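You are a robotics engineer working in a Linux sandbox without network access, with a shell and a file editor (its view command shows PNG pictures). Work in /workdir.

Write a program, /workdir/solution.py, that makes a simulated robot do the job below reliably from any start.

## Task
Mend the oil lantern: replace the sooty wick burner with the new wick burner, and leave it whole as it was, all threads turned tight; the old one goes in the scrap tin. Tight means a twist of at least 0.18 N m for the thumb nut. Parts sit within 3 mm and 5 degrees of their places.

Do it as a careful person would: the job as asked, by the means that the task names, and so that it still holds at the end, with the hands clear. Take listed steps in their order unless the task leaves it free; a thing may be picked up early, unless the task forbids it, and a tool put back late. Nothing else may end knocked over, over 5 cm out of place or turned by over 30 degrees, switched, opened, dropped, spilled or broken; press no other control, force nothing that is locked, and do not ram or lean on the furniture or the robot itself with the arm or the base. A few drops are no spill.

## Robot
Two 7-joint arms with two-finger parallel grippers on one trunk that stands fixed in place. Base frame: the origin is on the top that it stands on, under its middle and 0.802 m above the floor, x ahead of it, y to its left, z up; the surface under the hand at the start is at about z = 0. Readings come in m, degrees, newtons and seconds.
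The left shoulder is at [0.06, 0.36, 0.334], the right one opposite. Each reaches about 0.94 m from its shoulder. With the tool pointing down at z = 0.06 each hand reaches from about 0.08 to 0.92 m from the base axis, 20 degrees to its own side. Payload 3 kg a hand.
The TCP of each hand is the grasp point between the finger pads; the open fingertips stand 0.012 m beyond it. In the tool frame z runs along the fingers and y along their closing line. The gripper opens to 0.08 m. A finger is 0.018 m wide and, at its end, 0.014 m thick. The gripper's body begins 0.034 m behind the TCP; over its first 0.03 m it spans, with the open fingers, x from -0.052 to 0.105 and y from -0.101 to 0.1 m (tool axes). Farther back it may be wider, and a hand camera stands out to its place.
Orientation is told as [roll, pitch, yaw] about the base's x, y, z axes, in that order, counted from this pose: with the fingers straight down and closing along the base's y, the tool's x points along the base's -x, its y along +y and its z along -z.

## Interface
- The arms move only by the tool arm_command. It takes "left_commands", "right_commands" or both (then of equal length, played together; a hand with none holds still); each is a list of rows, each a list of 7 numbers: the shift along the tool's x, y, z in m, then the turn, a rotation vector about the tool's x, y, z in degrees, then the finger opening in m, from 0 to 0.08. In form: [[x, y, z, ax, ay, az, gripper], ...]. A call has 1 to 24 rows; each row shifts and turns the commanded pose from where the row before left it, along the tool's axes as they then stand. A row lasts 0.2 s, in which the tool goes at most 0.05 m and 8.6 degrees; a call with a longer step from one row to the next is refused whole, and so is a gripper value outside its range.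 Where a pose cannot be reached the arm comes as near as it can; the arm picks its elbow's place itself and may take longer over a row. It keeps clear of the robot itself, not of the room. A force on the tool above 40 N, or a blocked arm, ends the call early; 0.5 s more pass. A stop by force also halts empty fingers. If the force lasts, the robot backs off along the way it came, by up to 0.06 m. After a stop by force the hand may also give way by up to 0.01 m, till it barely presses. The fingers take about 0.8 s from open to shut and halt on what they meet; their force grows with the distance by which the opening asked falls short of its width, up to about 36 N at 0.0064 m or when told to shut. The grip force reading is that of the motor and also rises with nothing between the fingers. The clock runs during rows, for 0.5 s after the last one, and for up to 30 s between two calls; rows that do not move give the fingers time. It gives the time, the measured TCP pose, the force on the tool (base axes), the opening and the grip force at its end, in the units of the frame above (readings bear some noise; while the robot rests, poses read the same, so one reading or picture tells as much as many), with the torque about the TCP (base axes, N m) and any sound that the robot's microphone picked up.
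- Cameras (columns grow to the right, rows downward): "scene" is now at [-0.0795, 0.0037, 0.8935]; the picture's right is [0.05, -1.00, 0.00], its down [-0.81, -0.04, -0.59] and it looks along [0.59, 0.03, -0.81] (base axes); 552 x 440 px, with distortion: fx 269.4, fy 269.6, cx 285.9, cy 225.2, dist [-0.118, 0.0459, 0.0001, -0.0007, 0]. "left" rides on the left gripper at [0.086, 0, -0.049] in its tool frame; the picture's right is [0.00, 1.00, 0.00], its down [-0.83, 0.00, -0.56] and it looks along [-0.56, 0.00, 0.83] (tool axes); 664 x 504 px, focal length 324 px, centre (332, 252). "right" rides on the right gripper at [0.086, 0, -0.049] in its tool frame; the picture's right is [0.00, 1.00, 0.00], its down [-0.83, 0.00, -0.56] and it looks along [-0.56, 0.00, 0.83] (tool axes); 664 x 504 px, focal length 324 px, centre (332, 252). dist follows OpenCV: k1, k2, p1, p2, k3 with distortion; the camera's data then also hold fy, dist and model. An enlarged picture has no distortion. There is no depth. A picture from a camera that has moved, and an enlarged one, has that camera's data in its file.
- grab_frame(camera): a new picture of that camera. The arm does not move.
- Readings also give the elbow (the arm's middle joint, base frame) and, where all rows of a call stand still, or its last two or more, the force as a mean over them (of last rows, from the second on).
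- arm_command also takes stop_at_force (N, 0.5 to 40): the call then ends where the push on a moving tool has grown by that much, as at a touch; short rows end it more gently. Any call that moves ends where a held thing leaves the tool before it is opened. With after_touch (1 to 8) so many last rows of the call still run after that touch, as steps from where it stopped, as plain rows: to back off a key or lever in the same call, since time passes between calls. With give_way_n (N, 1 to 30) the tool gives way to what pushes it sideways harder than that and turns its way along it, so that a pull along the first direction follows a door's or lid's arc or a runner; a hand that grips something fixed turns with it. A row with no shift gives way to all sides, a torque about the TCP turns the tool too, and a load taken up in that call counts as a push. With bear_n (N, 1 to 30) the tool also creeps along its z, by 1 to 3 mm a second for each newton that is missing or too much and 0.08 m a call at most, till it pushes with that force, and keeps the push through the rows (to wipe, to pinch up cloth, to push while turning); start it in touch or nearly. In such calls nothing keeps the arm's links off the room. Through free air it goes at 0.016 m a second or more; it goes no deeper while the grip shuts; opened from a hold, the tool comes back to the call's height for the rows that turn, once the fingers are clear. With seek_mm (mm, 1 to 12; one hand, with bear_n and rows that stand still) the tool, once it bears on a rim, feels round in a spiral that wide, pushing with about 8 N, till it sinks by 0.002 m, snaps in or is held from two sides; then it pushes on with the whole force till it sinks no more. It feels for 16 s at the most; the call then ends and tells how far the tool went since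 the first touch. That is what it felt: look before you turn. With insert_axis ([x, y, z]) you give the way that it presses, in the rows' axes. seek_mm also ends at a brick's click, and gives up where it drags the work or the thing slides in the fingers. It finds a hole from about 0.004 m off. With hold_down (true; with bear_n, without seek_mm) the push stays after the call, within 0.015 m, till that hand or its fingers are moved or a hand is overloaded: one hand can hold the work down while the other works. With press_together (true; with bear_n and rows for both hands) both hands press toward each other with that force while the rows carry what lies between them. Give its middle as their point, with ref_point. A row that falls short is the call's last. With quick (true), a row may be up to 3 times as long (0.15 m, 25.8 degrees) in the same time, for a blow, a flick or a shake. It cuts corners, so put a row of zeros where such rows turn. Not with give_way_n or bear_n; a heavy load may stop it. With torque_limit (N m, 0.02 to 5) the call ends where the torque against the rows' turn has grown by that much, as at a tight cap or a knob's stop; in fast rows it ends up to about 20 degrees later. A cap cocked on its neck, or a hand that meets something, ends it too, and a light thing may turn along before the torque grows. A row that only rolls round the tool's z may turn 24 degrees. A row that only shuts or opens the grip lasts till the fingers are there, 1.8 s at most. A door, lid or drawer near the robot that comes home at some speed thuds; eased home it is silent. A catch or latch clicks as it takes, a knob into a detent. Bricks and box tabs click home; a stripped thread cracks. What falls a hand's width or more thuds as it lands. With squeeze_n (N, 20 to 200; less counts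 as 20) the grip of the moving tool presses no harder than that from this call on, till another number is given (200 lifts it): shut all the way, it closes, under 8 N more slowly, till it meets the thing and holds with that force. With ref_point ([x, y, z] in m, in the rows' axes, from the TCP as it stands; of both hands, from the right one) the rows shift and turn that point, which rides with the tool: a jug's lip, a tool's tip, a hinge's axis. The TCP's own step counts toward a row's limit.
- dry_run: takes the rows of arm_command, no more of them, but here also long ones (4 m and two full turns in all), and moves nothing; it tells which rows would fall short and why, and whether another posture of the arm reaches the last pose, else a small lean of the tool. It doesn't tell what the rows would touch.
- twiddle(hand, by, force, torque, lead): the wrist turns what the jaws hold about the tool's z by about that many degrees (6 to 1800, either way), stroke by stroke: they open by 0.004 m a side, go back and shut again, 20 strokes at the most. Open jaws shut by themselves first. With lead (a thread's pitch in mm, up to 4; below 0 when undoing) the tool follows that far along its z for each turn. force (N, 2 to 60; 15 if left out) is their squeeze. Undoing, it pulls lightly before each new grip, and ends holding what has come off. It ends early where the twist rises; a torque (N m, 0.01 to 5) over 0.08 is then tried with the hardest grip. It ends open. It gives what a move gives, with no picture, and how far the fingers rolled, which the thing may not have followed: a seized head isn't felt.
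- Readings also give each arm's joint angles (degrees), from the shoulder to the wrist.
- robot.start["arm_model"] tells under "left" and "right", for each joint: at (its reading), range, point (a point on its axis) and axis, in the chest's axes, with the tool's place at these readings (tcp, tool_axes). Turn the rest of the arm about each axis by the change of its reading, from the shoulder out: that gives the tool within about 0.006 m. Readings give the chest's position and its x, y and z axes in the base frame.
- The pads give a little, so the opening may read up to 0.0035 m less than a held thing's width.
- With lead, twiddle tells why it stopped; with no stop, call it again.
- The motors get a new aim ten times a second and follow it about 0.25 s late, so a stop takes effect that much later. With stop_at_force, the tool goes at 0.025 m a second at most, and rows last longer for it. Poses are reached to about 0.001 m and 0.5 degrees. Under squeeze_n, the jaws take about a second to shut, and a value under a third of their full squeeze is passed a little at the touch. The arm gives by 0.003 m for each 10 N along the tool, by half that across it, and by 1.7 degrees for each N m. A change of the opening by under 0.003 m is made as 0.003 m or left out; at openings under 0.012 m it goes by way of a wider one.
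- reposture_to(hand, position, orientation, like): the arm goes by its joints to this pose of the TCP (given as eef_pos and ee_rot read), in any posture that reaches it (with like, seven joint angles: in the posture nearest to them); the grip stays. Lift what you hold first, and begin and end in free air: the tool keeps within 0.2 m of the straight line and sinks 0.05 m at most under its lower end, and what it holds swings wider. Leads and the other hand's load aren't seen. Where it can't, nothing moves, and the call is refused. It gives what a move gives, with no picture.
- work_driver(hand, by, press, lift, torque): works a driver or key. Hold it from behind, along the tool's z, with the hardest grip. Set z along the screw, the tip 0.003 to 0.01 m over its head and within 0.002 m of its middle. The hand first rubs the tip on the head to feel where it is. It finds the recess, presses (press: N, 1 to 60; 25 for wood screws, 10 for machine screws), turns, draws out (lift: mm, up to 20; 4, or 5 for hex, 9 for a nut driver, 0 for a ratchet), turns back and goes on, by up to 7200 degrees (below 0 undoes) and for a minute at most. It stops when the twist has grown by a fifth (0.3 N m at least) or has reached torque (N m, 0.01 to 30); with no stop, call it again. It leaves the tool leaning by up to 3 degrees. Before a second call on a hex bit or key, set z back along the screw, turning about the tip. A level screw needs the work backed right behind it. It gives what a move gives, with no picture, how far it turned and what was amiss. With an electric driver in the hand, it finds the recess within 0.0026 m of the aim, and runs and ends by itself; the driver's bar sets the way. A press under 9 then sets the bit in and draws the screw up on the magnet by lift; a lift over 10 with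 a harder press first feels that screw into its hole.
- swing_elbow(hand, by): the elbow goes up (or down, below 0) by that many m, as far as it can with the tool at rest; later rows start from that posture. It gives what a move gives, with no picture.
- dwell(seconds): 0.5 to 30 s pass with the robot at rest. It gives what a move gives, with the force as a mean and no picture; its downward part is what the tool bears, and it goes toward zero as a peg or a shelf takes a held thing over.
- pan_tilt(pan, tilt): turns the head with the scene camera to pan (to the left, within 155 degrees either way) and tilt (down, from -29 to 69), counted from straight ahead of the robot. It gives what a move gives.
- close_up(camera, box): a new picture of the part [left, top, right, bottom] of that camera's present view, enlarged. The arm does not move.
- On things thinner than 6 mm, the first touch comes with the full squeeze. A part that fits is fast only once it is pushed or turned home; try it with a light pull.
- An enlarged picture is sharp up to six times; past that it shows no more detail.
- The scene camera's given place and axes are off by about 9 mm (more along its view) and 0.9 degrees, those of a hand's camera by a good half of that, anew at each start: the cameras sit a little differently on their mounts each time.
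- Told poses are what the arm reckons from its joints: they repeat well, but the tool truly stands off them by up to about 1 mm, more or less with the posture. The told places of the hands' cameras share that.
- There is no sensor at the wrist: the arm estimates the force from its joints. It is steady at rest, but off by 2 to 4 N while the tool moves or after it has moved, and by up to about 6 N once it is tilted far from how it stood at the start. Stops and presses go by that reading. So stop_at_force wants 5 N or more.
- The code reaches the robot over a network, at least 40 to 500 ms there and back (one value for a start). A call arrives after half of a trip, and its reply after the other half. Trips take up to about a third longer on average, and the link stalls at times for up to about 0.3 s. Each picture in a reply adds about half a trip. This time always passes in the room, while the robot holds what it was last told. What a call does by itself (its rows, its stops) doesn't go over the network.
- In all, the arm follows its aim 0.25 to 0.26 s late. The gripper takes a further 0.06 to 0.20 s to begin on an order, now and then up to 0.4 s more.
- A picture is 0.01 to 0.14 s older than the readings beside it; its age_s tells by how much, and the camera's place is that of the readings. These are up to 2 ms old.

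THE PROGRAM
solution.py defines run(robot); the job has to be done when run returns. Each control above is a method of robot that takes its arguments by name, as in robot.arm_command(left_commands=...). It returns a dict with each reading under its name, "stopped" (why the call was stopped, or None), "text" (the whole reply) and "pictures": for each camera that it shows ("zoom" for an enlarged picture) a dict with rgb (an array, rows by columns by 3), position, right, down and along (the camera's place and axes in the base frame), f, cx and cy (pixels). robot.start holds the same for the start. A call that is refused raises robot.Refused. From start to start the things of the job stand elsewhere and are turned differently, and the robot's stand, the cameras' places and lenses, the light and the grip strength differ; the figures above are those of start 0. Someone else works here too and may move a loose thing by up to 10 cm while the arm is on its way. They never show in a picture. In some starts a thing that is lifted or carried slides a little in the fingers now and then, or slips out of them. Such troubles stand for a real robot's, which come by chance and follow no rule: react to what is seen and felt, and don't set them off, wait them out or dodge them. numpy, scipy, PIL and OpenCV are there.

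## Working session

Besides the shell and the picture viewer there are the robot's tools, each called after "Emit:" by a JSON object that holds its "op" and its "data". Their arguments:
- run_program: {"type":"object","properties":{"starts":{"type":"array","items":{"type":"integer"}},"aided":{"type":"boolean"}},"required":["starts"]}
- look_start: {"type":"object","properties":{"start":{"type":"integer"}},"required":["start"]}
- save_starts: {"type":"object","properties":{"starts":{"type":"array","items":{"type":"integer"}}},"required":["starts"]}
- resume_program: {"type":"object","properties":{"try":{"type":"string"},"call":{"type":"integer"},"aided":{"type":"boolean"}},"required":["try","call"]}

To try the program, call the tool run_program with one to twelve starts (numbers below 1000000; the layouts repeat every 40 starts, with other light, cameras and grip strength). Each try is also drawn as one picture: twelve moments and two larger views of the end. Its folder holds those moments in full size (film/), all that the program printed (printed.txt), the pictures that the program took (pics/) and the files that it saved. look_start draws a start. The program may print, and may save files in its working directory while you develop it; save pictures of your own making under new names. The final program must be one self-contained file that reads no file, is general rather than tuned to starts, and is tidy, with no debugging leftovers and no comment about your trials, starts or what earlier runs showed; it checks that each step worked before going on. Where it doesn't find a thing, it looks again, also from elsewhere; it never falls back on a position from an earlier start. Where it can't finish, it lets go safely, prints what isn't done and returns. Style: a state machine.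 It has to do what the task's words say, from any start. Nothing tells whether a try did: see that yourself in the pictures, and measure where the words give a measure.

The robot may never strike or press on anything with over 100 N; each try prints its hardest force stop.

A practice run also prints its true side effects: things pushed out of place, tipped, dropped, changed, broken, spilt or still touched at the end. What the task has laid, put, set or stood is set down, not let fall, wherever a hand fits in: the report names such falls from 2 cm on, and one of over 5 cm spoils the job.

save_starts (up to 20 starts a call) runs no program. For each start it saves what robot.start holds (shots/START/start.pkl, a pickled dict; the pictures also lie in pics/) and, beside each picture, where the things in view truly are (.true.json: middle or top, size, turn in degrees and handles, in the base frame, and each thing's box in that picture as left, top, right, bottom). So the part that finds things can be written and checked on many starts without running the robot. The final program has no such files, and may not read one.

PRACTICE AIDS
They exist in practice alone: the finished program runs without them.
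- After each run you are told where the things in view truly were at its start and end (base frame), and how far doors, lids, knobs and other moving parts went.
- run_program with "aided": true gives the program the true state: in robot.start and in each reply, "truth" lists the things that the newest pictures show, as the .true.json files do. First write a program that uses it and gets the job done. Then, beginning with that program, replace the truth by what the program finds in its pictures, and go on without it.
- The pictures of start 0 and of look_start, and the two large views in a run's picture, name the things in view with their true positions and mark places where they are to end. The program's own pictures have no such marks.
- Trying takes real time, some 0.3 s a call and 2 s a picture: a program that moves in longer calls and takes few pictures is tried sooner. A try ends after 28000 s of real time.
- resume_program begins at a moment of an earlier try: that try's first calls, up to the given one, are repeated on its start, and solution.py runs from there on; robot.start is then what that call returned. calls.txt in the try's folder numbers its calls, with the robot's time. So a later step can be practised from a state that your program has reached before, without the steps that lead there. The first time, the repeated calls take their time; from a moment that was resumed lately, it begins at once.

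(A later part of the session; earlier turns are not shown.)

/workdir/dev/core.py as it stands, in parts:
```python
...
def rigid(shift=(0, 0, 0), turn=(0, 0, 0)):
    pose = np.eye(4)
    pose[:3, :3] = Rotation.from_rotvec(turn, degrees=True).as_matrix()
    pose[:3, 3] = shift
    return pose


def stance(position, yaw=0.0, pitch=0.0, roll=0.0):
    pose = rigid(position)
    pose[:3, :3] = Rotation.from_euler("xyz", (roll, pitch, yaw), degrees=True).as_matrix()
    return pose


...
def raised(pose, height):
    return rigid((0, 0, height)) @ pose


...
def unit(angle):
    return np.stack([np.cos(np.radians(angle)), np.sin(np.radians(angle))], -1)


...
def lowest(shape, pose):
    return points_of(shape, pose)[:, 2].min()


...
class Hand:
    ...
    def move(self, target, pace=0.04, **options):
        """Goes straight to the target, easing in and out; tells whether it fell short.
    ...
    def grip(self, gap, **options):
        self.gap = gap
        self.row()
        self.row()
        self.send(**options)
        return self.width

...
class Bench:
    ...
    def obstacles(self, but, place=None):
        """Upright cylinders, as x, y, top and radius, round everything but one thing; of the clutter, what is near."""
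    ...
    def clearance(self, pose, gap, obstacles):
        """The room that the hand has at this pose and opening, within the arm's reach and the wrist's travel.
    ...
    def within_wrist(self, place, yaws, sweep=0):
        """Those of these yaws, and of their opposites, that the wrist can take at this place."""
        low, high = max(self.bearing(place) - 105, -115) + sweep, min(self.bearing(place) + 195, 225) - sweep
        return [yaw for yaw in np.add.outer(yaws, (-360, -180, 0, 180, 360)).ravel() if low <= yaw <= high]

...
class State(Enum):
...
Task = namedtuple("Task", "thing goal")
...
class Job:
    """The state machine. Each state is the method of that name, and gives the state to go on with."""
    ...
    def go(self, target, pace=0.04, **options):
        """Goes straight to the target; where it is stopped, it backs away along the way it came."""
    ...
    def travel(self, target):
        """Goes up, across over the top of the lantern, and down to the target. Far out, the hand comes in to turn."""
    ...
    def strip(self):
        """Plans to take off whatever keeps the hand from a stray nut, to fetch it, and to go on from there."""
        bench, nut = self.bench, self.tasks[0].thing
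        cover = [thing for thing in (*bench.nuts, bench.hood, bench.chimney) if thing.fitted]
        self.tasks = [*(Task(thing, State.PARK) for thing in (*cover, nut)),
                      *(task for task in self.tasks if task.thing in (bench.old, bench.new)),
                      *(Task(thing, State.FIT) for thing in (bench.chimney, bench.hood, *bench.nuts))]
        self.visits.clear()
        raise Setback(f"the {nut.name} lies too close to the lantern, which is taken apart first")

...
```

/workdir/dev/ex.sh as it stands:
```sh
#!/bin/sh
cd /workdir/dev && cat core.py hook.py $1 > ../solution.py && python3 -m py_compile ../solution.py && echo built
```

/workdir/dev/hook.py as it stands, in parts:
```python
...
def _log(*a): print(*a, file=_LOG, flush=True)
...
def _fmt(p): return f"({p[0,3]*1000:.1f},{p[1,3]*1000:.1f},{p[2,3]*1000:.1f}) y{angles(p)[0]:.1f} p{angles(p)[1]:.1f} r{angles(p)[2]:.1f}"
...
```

```bash
cd /workdir/dev; python3 story.py 063 900
```

```text
063_start101 
  DROP (-13,99,18 t4 h143) retri#133 shove#133 strip#133 !STRIP: first thumb nut lies too close ! unscr#133 park#230 take_#239 park#245 take_#255 park#262 (-14,99,18 t1 h150) pick_#283 park#287 take_#296 scrap#303 pick_#318 fit#322 pick_#339 fit#343 pick_#363 fit#367 pick_#382 fit#386 pick_#558 
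  DROP (-13,99,18 t3 h-178) retri#578 shove#578 strip#578 !STRIP: second thumb nut lies too close! unscr#578 park#675 take_#684 park#690 take_#699 park#705 (-16,97,17 t2 h-148) pick_#726 park#730 pick_#744 fit#748 pick_#768 fit#772 pick_#787 fit#791 pick_#968 fit#972 inspe#1177 !The lantern is mended.!
063_start108 
  DROP (-6,100,18 t3 h129) retri#133 shove#133 strip#133 !STRIP: first thumb nut lies too close ! unscr#133 park#223 take_#233 park#239 take_#248 park#254 (-0,99,18 t3 h91) pick_#274 park#278 take_#287 scrap#294 pick_#310 fit#314 pick_#331 !PICK_UP: chimney slipped out of fi! (-173,91,60 t1 h65 q0.5) pick_#348 fit#352 !APPROACH: hood does not stand where it! (-36,311,35 t0 h-43) pick_#384 fit#388 pick_#403 fit#407 pick_#611 
  DROP (13,98,18 t0 h134) retri#628 shove#628 strip#628 !STRIP: second thumb nut lies too close! unscr#628 park#731 take_#740 park#746 take_#758 park#764 (29,94,18 t3 h85) pick_#784 park#788 pick_#802 fit#806 pick_#826 fit#830 pick_#845 fit#849 pick_#1051 fit#1055 inspe#1252 !The lantern is mended.!
063_start112 
  DROP (-26,-96,18 t5 h-78) retri#128 shove#128 strip#128 !STRIP: first thumb nut lies too close ! unscr#128 park#218 take_#227 park#233 take_#242 park#248 (-29,-95,18 t3 h-177) pick_#268 park#272 take_#281 scrap#288 pick_#304 fit#308 pick_#325 fit#329 pick_#349 fit#353 pick_#369 fit#373 pick_#520 
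  DROP (-34,-95,18 t3 h126) retri#538 shove#538 strip#538 !STRIP: second thumb nut lies too close! unscr#538 park#628 take_#637 park#643 take_#652 park#658 (-28,-98,18 t2 h160) pick_#678 park#682 pick_#696 fit#700 pick_#720 fit#724 pick_#739 fit#743 pick_#888 fit#892 inspe#1074 !The lantern is mended.!
063_start117 
  DROP (-5,-99,17 t3 h-141) retri#602 shove#602 strip#602 !STRIP: second thumb nut lies too close! unscr#602 
  DROP (3,100,17 t4 h-114) retri#718 shove#718 strip#718 !STRIP: first thumb nut lies too close ! take_#719 park#726 take_#735 park#741 (3,101,17 t1 h-35) pick_#762 park#766 pick_#780 fit#784 pick_#804 fit#808 pick_#823 fit#827 (4,-99,17 t2 h-97) !APPROACH: second thumb nut does not st! (-80,-108,17 t1 h-77) pick_#1049 fit#1053 inspe#1222 !The lantern is mended.!
```

```bash
cd /workdir/dev; python3 - <<'EOF'
t=open('core.py').read()
t=t.replace('''        bench, nut = self.bench, self.tasks[0].thing
        cover = [thing for thing in (*bench.nuts, bench.hood, bench.chimney) if thing.fitted]
        self.tasks = [*(Task(thing, State.PARK) for thing in (*cover, nut)),
''','''        bench, nut = self.bench, self.tasks[0].thing
        self.tasks = [*(Task(thing, State.PARK) for thing in (*bench.nuts, bench.hood, bench.chimney) if thing.fitted),
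                      *(Task(thing, State.PARK) for thing in bench.nuts if thing.astray),
''')
open('core.py','w').write(t)
EOF
cat > x16.py <<'EOF'

# test: the held burner is laid on the lantern, off its middle, again and again
_DROPS = {'scrap': 4, 'fit': 2}; _rng = None
def _dropper(name):
    f = getattr(Job, name)
    def g(s):
        global _rng
        if _rng is None: _rng = np.random.default_rng(int(s.bench.lantern[0, 3] * 1e4) + 2)
        if not _DROPS[name]: return f(s)
        _DROPS[name] -= 1; s.visits.clear(); s.setbacks = 0; s.bench.blocked = []; s.doubtful = []
        b, th = s.bench, s.held; c = b.lantern[:3, 3]; ob = b.obstacles(th, c)
        for k in range(3000):
            xy = c[:2] + _rng.uniform(0.008, 0.03) * unit(_rng.uniform(0, 360))
            target = stance((*xy, 0), _rng.choice(b.within_wrist(c, [_rng.uniform(0, 180)])), _rng.uniform(-30, 40))
            target = raised(target, 0.0603 + _rng.uniform(0.004, 0.012 + 1e-5 * k) - lowest(th.kind.shape, target @ s.grasp))
            if min(b.clearance(target @ rigid((0, 0, k2)), gap, ob) for gap in (0.03, 0.058) for k2 in (0, 0.03, 0.06)) > 0.002: break
        s.travel(raised(target @ rigid((0, 0, 0.06)), 0.04)); s.go(target @ rigid((0, 0, 0.06)), 0.01, stop_at_force=8); s.go(target, 0.005, stop_at_force=8)
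        s.hand.grip(0.058); s.hand.move(target @ rigid((0, 0, 0.06)), 0.01); s.hand.move(raised(s.hand.aim, 0.2 - s.hand.aim[2, 3])); s.hand.grip(0.0)
        _log('TESTDROP', _fmt(target))
        s.held, th.pose, th.astray, th.fell = None, target @ s.grasp, True, True
        return State.NEXT_TASK
    setattr(Job, name, g)
_dropper('scrap'); _dropper('fit')
_td = Job.task_done
def _td2(s):
    last = s.tasks[0].thing is s.bench.new
    r = _td(s); return State.WITHDRAW if last else r
Job.task_done = _td2
MAX_VISITS = 8
_run = Job.unscrew
def _unscrew(s):
    s.visits[State.UNSCREW] = 0; return _run(s)
Job.unscrew = _unscrew
EOF
sh ex.sh x16.py
```

```text
built
```

Emit:
{"op": "run_program", "data": {"starts": [83,86,89,93,95,105], "aided": true}}

```text
start 83: the program ran to its end; ended at 1913 s after 644 calls; force stops 0; side effects: lantern burner on the floor; picture: runs/064_start83/film.png
truly, at the start (base frame, m): lantern base middle [0.676, -0.103, 0.088], turned 74.0 degrees; new wick burner middle [0.756, -0.332, 0.033], turned 176.0 degrees; glass chimney middle [0.676, -0.103, 0.1], turned 74.0 degrees; lantern hood middle [0.676, -0.103, 0.17], turned 74.0 degrees; thumb nut middle [0.661, -0.153, 0.163], turned 74.0 degrees; thumb nut middle [0.69, -0.053, 0.163], turned 74.0 degrees; sooty wick burner middle [0.676, -0.103, 0.073], turned 74.0 degrees; scrap tin top [0.647, 0.211, 0.014], turned 91.0 degrees; lantern leaflet middle [0.299, -0.169, 0.133], turned 92.0 degrees; scrap tin middle [0.647, 0.211, 0.025], turned 91.0 degrees; grey work board middle [0.635, -0.119, 0.01], turned 91.0 degrees
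truly, at the end (base frame, m): lantern base middle [0.672, -0.102, 0.088], turned 73.0 degrees; new wick burner middle [2.123, 0.472, -0.779], turned -107.0 degrees; glass chimney middle [0.542, -0.25, 0.06], turned 47.0 degrees; lantern hood middle [0.603, -0.39, 0.029], turned 87.0 degrees; thumb nut middle [0.608, 0.08, 0.018], turned -64.0 degrees; thumb nut middle [0.535, 0.037, 0.018], turned 93.0 degrees; sooty wick burner middle [0.658, 0.209, 0.03], turned -90.0 degrees; scrap tin top [0.648, 0.203, 0.014], turned 91.0 degrees; lantern leaflet middle [0.298, -0.169, 0.133], turned 92.0 degrees
SCRAP: the hand was stopped on its way
SHOVE: there is no room to get at the new burner
HUNT: cannot find the new burner
HUNT: cannot find the new burner
SHOVE: there is no room to get at the new burner
HUNT: cannot find the new burner
HUNT: cannot find the new burner
SHOVE: there is no room to get at the new burner
HUNT: cannot find the new burner
Not done: fit the new burner.
Not done: fit the chimney.
Not done: fit the hood.
Not done: fit the first thumb nut.
Not done: fit the second thumb nut.

start 86: the program ran to its end; ended at 1918 s after 661 calls; force stops 0; side effects: none; picture: runs/064_start86/film.png
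truly, at the start (base frame, m): lantern base middle [0.647, -0.085, 0.088], turned 82.0 degrees; new wick burner middle [0.505, -0.101, 0.033], turned 61.0 degrees; glass chimney middle [0.647, -0.085, 0.1], turned 82.0 degrees; lantern hood middle [0.647, -0.085, 0.17], turned 82.0 degrees; thumb nut middle [0.64, -0.137, 0.163], turned 82.0 degrees; thumb nut middle [0.655, -0.034, 0.163], turned 82.0 degrees; sooty wick burner middle [0.647, -0.085, 0.073], turned 82.0 degrees; scrap tin top [0.6, 0.229, 0.014], turned 90.0 degrees; scrap tin middle [0.6, 0.229, 0.025], turned 90.0 degrees
truly, at the end (base frame, m): lantern base middle [0.642, -0.083, 0.088], turned 84.0 degrees; new wick burner middle [0.643, -0.084, 0.073], turned -23.0 degrees; glass chimney middle [0.541, 0.081, 0.06], turned 77.0 degrees; lantern hood middle [0.522, -0.24, 0.029], turned 105.0 degrees; thumb nut middle [0.711, -0.269, 0.018], turned 44.0 degrees; thumb nut middle [0.612, -0.349, 0.018], turned 75.0 degrees; sooty wick burner middle [0.597, 0.227, 0.03], turned -88.0 degrees; scrap tin top [0.6, 0.229, 0.014], turned 90.0 degrees
RETRIEVE: the fingers did not close on the sooty burner
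RETRIEVE: the new burner slipped out of the fingers
RETRIEVE: the new burner slipped out of the fingers

start 89: the program ran to its end; ended at 1340 s after 479 calls; force stops 0; side effects: lantern worn on the floor; lantern worn was dropped, not set down; picture: runs/064_start89/film.png
truly, at the start (base frame, m): lantern base middle [0.701, -0.233, 0.088], turned 60.0 degrees; new wick burner middle [0.657, -0.05, 0.033], turned -124.0 degrees; glass chimney middle [0.701, -0.233, 0.1], turned 60.0 degrees; lantern hood middle [0.701, -0.233, 0.17], turned 60.0 degrees; thumb nut middle [0.675, -0.278, 0.163], turned 60.0 degrees; thumb nut middle [0.726, -0.188, 0.163], turned 60.0 degrees; sooty wick burner middle [0.701, -0.233, 0.073], turned 60.0 degrees; scrap tin top [0.655, 0.16, 0.014], turned 90.0 degrees; lantern leaflet middle [0.323, -0.164, 0.133], turned 87.0 degrees; tea towel middle [0.302, -0.579, 0.023], its own corners [[0.409, -0.589, 0.003], [0.346, -0.486, 0.004], [0.346, -0.55, 0.061], [0.174, -0.734, 0.008]], 23% lying open; grey work board middle [0.64, -0.17, 0.01], turned 90.0 degrees; scrap tin middle [0.655, 0.16, 0.025], turned 90.0 degrees
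truly, at the end (base frame, m): lantern base middle [0.698, -0.233, 0.088], turned 61.0 degrees; new wick burner middle [0.657, -0.05, 0.033], turned -124.0 degrees; glass chimney middle [0.586, -0.391, 0.06], turned 31.0 degrees; lantern hood middle [0.727, -0.521, 0.029], turned 77.0 degrees; thumb nut middle [0.555, -0.101, 0.018], turned -84.0 degrees; thumb nut middle [0.575, -0.031, 0.018], turned 87.0 degrees; sooty wick burner middle [1.179, -0.873, -0.786], turned 15.0 degrees; scrap tin top [0.655, 0.16, 0.014], turned 90.0 degrees; lantern leaflet middle [0.323, -0.164, 0.133], turned 87.0 degrees
PARK: the first thumb nut slipped out of the fingers
HUNT: cannot find the sooty burner
HUNT: cannot find the sooty burner
HUNT: cannot find the sooty burner
HUNT: cannot find the sooty burner
HUNT: cannot find the sooty burner
HUNT: cannot find the sooty burner
HUNT: cannot find the sooty burner
HUNT: cannot find the sooty burner
Not done: scrap the sooty burner.
Not done: fit the new burner.
Not done: fit the chimney.
Not done: fit the hood.
Not done: fit the first thumb nut.
Not done: fit the second thumb nut.

start 93: the program ran to its end; ended at 1535 s after 593 calls; force stops 0; side effects: none; picture: runs/064_start93/film.png
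truly, at the start (base frame, m): lantern base middle [0.575, -0.103, 0.088], turned 113.0 degrees; new wick burner middle [0.68, -0.431, 0.033], turned 169.0 degrees; glass chimney middle [0.575, -0.103, 0.1], turned 113.0 degrees; lantern hood middle [0.575, -0.103, 0.17], turned 113.0 degrees; thumb nut middle [0.596, -0.151, 0.163], turned 113.0 degrees; thumb nut middle [0.555, -0.055, 0.163], turned 113.0 degrees; sooty wick burner middle [0.575, -0.103, 0.073], turned 113.0 degrees; scrap tin top [0.608, 0.176, 0.014], turned 90.0 degrees; lantern leaflet middle [0.274, -0.144, 0.133], turned 84.0 degrees; scrap tin middle [0.608, 0.176, 0.025], turned 90.0 degrees; grey work board middle [0.592, -0.154, 0.01], turned 90.0 degrees
truly, at the end (base frame, m): lantern base middle [0.571, -0.099, 0.088], turned 117.0 degrees; new wick burner middle [0.571, -0.099, 0.073], turned -69.0 degrees; glass chimney middle [0.607, -0.297, 0.06], turned 155.0 degrees; lantern hood middle [0.517, -0.444, 0.029], turned 79.0 degrees; thumb nut middle [0.707, -0.244, 0.018], turned 47.0 degrees; thumb nut middle [0.498, 0.086, 0.018], turned 92.0 degrees; sooty wick burner middle [0.618, 0.179, 0.037], turned -115.0 degrees; scrap tin top [0.608, 0.176, 0.014], turned 90.0 degrees; lantern leaflet middle [0.274, -0.144, 0.133], turned 84.0 degrees
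TAKE_OFF: the hand was stopped on its way
RETRIEVE: the chimney stands too near the sooty burner
APPROACH: the chimney does not stand where it should

start 95: the program ran to its end; ended at 1513 s after 580 calls; force stops 0; side effects: none; picture: runs/064_start95/film.png
truly, at the start (base frame, m): lantern base middle [0.561, -0.101, 0.088], turned 100.0 degrees; new wick burner middle [0.766, -0.219, 0.033], turned -172.0 degrees; glass chimney middle [0.561, -0.101, 0.1], turned 100.0 degrees; lantern hood middle [0.561, -0.101, 0.17], turned 100.0 degrees; thumb nut middle [0.57, -0.152, 0.163], turned 100.0 degrees; thumb nut middle [0.552, -0.05, 0.163], turned 100.0 degrees; sooty wick burner middle [0.561, -0.101, 0.073], turned 100.0 degrees; scrap tin top [0.651, 0.167, 0.014], turned 90.0 degrees; scrap tin middle [0.651, 0.167, 0.025], turned 90.0 degrees; grey work board middle [0.637, -0.163, 0.01], turned 90.0 degrees
truly, at the end (base frame, m): lantern base middle [0.559, -0.098, 0.088], turned 104.0 degrees; new wick burner middle [0.766, -0.219, 0.033], turned -172.0 degrees; glass chimney middle [0.563, -0.294, 0.06], turned 32.0 degrees; lantern hood middle [0.605, -0.444, 0.029], turned 81.0 degrees; thumb nut middle [0.746, -0.538, 0.018], turned 143.0 degrees; thumb nut middle [0.752, -0.123, 0.018], turned 94.0 degrees; sooty wick burner middle [0.587, -0.097, 0.071], turned -104.0 degrees; scrap tin top [0.611, -0.076, 0.065], turned 17.0 degrees
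PARK: the first thumb nut slipped out of the fingers
SCRAP: the hand was stopped on its way
HUNT: cannot find the sooty burner
HUNT: cannot find the sooty burner
HUNT: cannot find the sooty burner
HUNT: cannot find the sooty burner
HUNT: cannot find the sooty burner
HUNT: cannot find the sooty burner
HUNT: cannot find the sooty burner
HUNT: cannot find the sooty burner
Not done: scrap the sooty burner.
Not done: fit the new burner.
Not done: fit the chimney.
Not done: fit the hood.
Not done: fit the first thumb nut.
Not done: fit the second thumb nut.

start 105: the program ran to its end; ended at 1154 s after 473 calls; force stops 0; side effects: lantern worn on the floor; picture: runs/064_start105/film.png
truly, at the start (base frame, m): lantern base middle [0.73, -0.161, 0.088], turned 61.0 degrees; new wick burner middle [0.606, -0.161, 0.033], turned 168.0 degrees; glass chimney middle [0.73, -0.161, 0.1], turned 61.0 degrees; lantern hood middle [0.73, -0.161, 0.17], turned 61.0 degrees; thumb nut middle [0.705, -0.207, 0.163], turned 61.0 degrees; thumb nut middle [0.755, -0.116, 0.163], turned 61.0 degrees; sooty wick burner middle [0.73, -0.161, 0.073], turned 61.0 degrees; scrap tin top [0.642, 0.228, 0.014], turned 90.0 degrees; scrap tin middle [0.642, 0.228, 0.025], turned 90.0 degrees; grey work board middle [0.628, -0.102, 0.01], turned 90.0 degrees; lantern leaflet middle [0.314, -0.171, 0.133], turned 86.0 degrees
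truly, at the end (base frame, m): lantern base middle [0.726, -0.155, 0.088], turned 65.0 degrees; new wick burner middle [0.606, -0.16, 0.033], turned 168.0 degrees; glass chimney middle [0.683, 0.041, 0.06], turned 68.0 degrees; lantern hood middle [0.565, -0.291, 0.029], turned 98.0 degrees; thumb nut middle [0.554, -0.071, 0.018], turned -123.0 degrees; thumb nut middle [0.735, -0.352, 0.018], turned 8.0 degrees; sooty wick burner middle [0.5, 1.023, -1.236], turned 1.0 degrees; scrap tin top [0.642, 0.228, 0.014], turned 90.0 degrees; lantern leaflet middle [0.314, -0.171, 0.133], turned 86.0 degrees
HUNT: cannot find the sooty burner
HUNT: cannot find the sooty burner
HUNT: cannot find the sooty burner
HUNT: cannot find the sooty burner
HUNT: cannot find the sooty burner
HUNT: cannot find the sooty burner
HUNT: cannot find the sooty burner
HUNT: cannot find the sooty burner
Not done: scrap the sooty burner.
Not done: fit the new burner.
Not done: fit the chimney.
Not done: fit the hood.
Not done: fit the first thumb nut.
Not done: fit the second thumb nut.
```

```bash
cd /workdir/dev; python3 story.py 064 520
```

```text
064_start105 
  DROP (58,18,168 t131 h25 q0.2) (61,11,175 t88 h-44 q0.2) (15,-8,178 t8 h99 q0.2) !HUNT: cannot find sooty burner! (40,1,174 t89 h174 q0.2) (473,112,16 t83 h49 q0.3) (494,109,13 t123 h-131 q0.3) !HUNT: cannot find sooty burner! (51,31,170 t109 h147 q0.2) (436,86,23 t88 h114 q0.3) (497,76,14 t121 h136 q0.2) !HUNT: cannot find sooty burner! (41,-8,178 t2 h105 q0.2) (452,45,17 t92 h50 q0.3) (500,47,23 t93 h-74 q0.3) !HUNT: cannot find sooty burner! (44,-8,171 t99 h-104 q0.2) (448,99,22 t91 h58 q0.3) (499,105,28 t154 
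064_start83 
  DROP (-21,53,66 t90 h68) retri#280 !SCRAP: hand was stopped on its way! 
  DROP (45,-16,173 t115 h113 q0.2) (-43,266,16 t90 h18) (-42,267,16 t90 h18) retri#323 
  DROP (-4,23,74 t90 h180) retri#348 scrap#356 (294,101,30 t89 h107) pick_#379 
  DROP (2,-1,52 t121 h-11 q0.4) (63,167,27 t85 h76) (63,168,26 t89 h78) retri#414 stand#423 (-356,-182,25 t89 h80) retri#437 stand#445 (-331,-174,33 t0 h124) pick_#467 
  DROP (-5,-3,46 t153 h-145 q0.5) retri#488 shove#488 !SHOVE: there is no room to get at new ! (5,3,64 t39 h35 q0.3) (1,3,53 t111 h76 q0.4) (2,2,62 t43 h21 q0.3) !HUNT: cannot find new burner! (1,2,61 t43 h64 q0.3) (-8,-8,57 t85 h-133 q0.3) (-1,12,36 t175 h88 q0.3) !HUNT: cannot find new burner! (3,4,62 t39 h50 q0.4) (-3,9,56 t84 h111 q0.3) (3,4,64 t39 h52 q0.3) retri#553 shove#553 !SHOVE: there is no room to get at new ! (-10,-6,42 t28 h11 q0.3) (9,2,56 t89 h17 q0.3) (6,-7,43 t27 h137 q0.3) !HUNT: cannot find new 
064_start86 
  DROP (47,-6,169 t122 h31 q0.2) (137,292,16 t91 h-4) (137,294,15 t92 h-4) retri#300 
  DROP (-4,-24,74 t93 h-11) retri#325 !RETRIEVE: fingers did not close on the! (-25,-38,69 t62 h-2) retri#341 
  DROP (6,24,74 t80 h72) retri#366 
  DROP (53,-15,174 t85 h-19 q0.2) (-71,201,25 t123 h-98) (-71,202,25 t122 h-98) retri#404 scrap#413 (305,77,30 t90 h-82) pick_#433 
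  DROP (3,5,64 t41 h47 q0.3) (-86,175,26 t113 h113) (-86,174,25 t122 h112) retri#466 stand#475 (-364,-38,24 t95 h75) retri#488 stand#496 (-378,83,33 t0 h-158) pick_#515 
  DROP (-5,4,64 t39 h140 q0.4) (-5,-1,55 t87 h-168 q0.4) (-2,-6,63 t39 h-115 q0.4) retri#548 !RETRIEVE: new burner slipped out of th! (6,1,64 t38 h15 q0.4) (-133,266,16 t91 h33) (-133,266,16 t88 h32) retri#576 stand#585 (-364,38,25 t91 h71) retri#598 !RETRIEVE: new burner slipped out of th! (-357,67,26 t89 h71) retri#617 stand#626 (-377,84,33 t0 h161) pick_#644 fit#648
064_start89 
  DROP (36,-45,170 t122 h-83 q0.2) (487,109,17 t86 h87 q0.4) (492,102,19 t87 h-62 q0.2) !HUNT: cannot find sooty burner! (-105,-66,31 t54 h32 q0.2) (-111,-72,23 t83 h93 q0.3) (-108,-73,24 t62 h54 q0.0) !HUNT: cannot find sooty burner! (40,-23,172 t87 h95 q0.2) (447,88,15 t90 h67 q0.4) (446,77,18 t92 h-60 q0.2) !HUNT: cannot find sooty burner! (36,-44,170 t121 h-84 q0.2) (507,122,15 t90 h84 q0.3) (552,103,34 t151 h-32 q0.3) !HUNT: cannot find sooty burner! (29,-48,171 t85 h66 q0.2) (330,23,15 t93 h61 q0.2) (340,26,1
064_start93 
  DROP (13,-30,172 t116 h-151 q0.2) (-86,159,27 t89 h116) (-86,159,26 t89 h115) retri#304 !RETRIEVE: chimney stands too near ! !APPROACH: chimney does not stand where! (-194,57,60 t1 h98) (-86,159,26 t90 h115) retri#325 
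  DROP (-28,-50,177 t153 h177 q0.2) (31,-203,25 t120 h-84) (31,-202,25 t122 h-82) retri#363 
  DROP (-18,14,74 t92 h-125) retri#387 
  DROP (1,-43,74 t20 h108) retri#414 scrap#422 (227,-168,37 t1 h62) pick_#443 
  DROP (-4,-4,66 t45 h-121 q0.3) (41,-172,26 t89 h-83) (41,-172,26 t90 h-83) retri#476 stand#484 (-431,116,25 t90 h4) retri#499 stand#508 (-419,128,33 t1 h-165) pick_#527 
  DROP (12,-43,68 t100 h-74) retri#548 stand#556 (-418,116,33 t0 h-63) pick_#576 fit#580
064_start95 
  DROP (33,-45,180 t174 h-66 q0.2) (112,-140,26 t90 h-45) (112,-140,26 t91 h-45) retri#322 !SCRAP: hand was stopped on its way! 
  DROP (29,-49,172 t120 h-129 q0.2) (153,-166,26 t93 h-99) (152,-167,26 t89 h-101) retri#367 
  DROP (-3,-27,71 t123 h-88 q0.3) (-2,-27,73 t110 h-80 q0.3) (-5,-21,79 t30 h178 q0.3) !HUNT: cannot find sooty burner! (-1,-50,171 t120 h117 q0.2) (1,-14,74 t108 h47 q0.3) (-26,41,169 t130 h-55 q0.2) !HUNT: cannot find sooty burner! (42,-51,23 t96 h-71 q0.2) (302,-358,13 t96 h-131 q0.3) (341,-398,35 t35 h-171 q0.2) !HUNT: cannot find sooty burner! (20,-48,172 t105 h135 q0.2) (308,-340,23 t96 h135 q0.4) (295,-341,23 t86 h-14 q0.2) !HUNT: cannot find sooty burner! (-1,-51,171 t121 h116 q0.2) (191,-314,25 t82 h49 q0.
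```

```bash
cd /workdir; cp dev/core_055.py solution.py; wc -l dev/core.py dev/core_055.py; ls runs | tail -20
```

```text
  1665 dev/core.py
  1623 dev/core_055.py
  3288 total
058_start12008
059_start104
059_start105
059_start107
059_start110
059_start113
059_start118
060_start110
061_start107
062_start118
063_start101
063_start108
063_start112
063_start117
064_start105
064_start83
064_start86
064_start89
064_start93
064_start95
```

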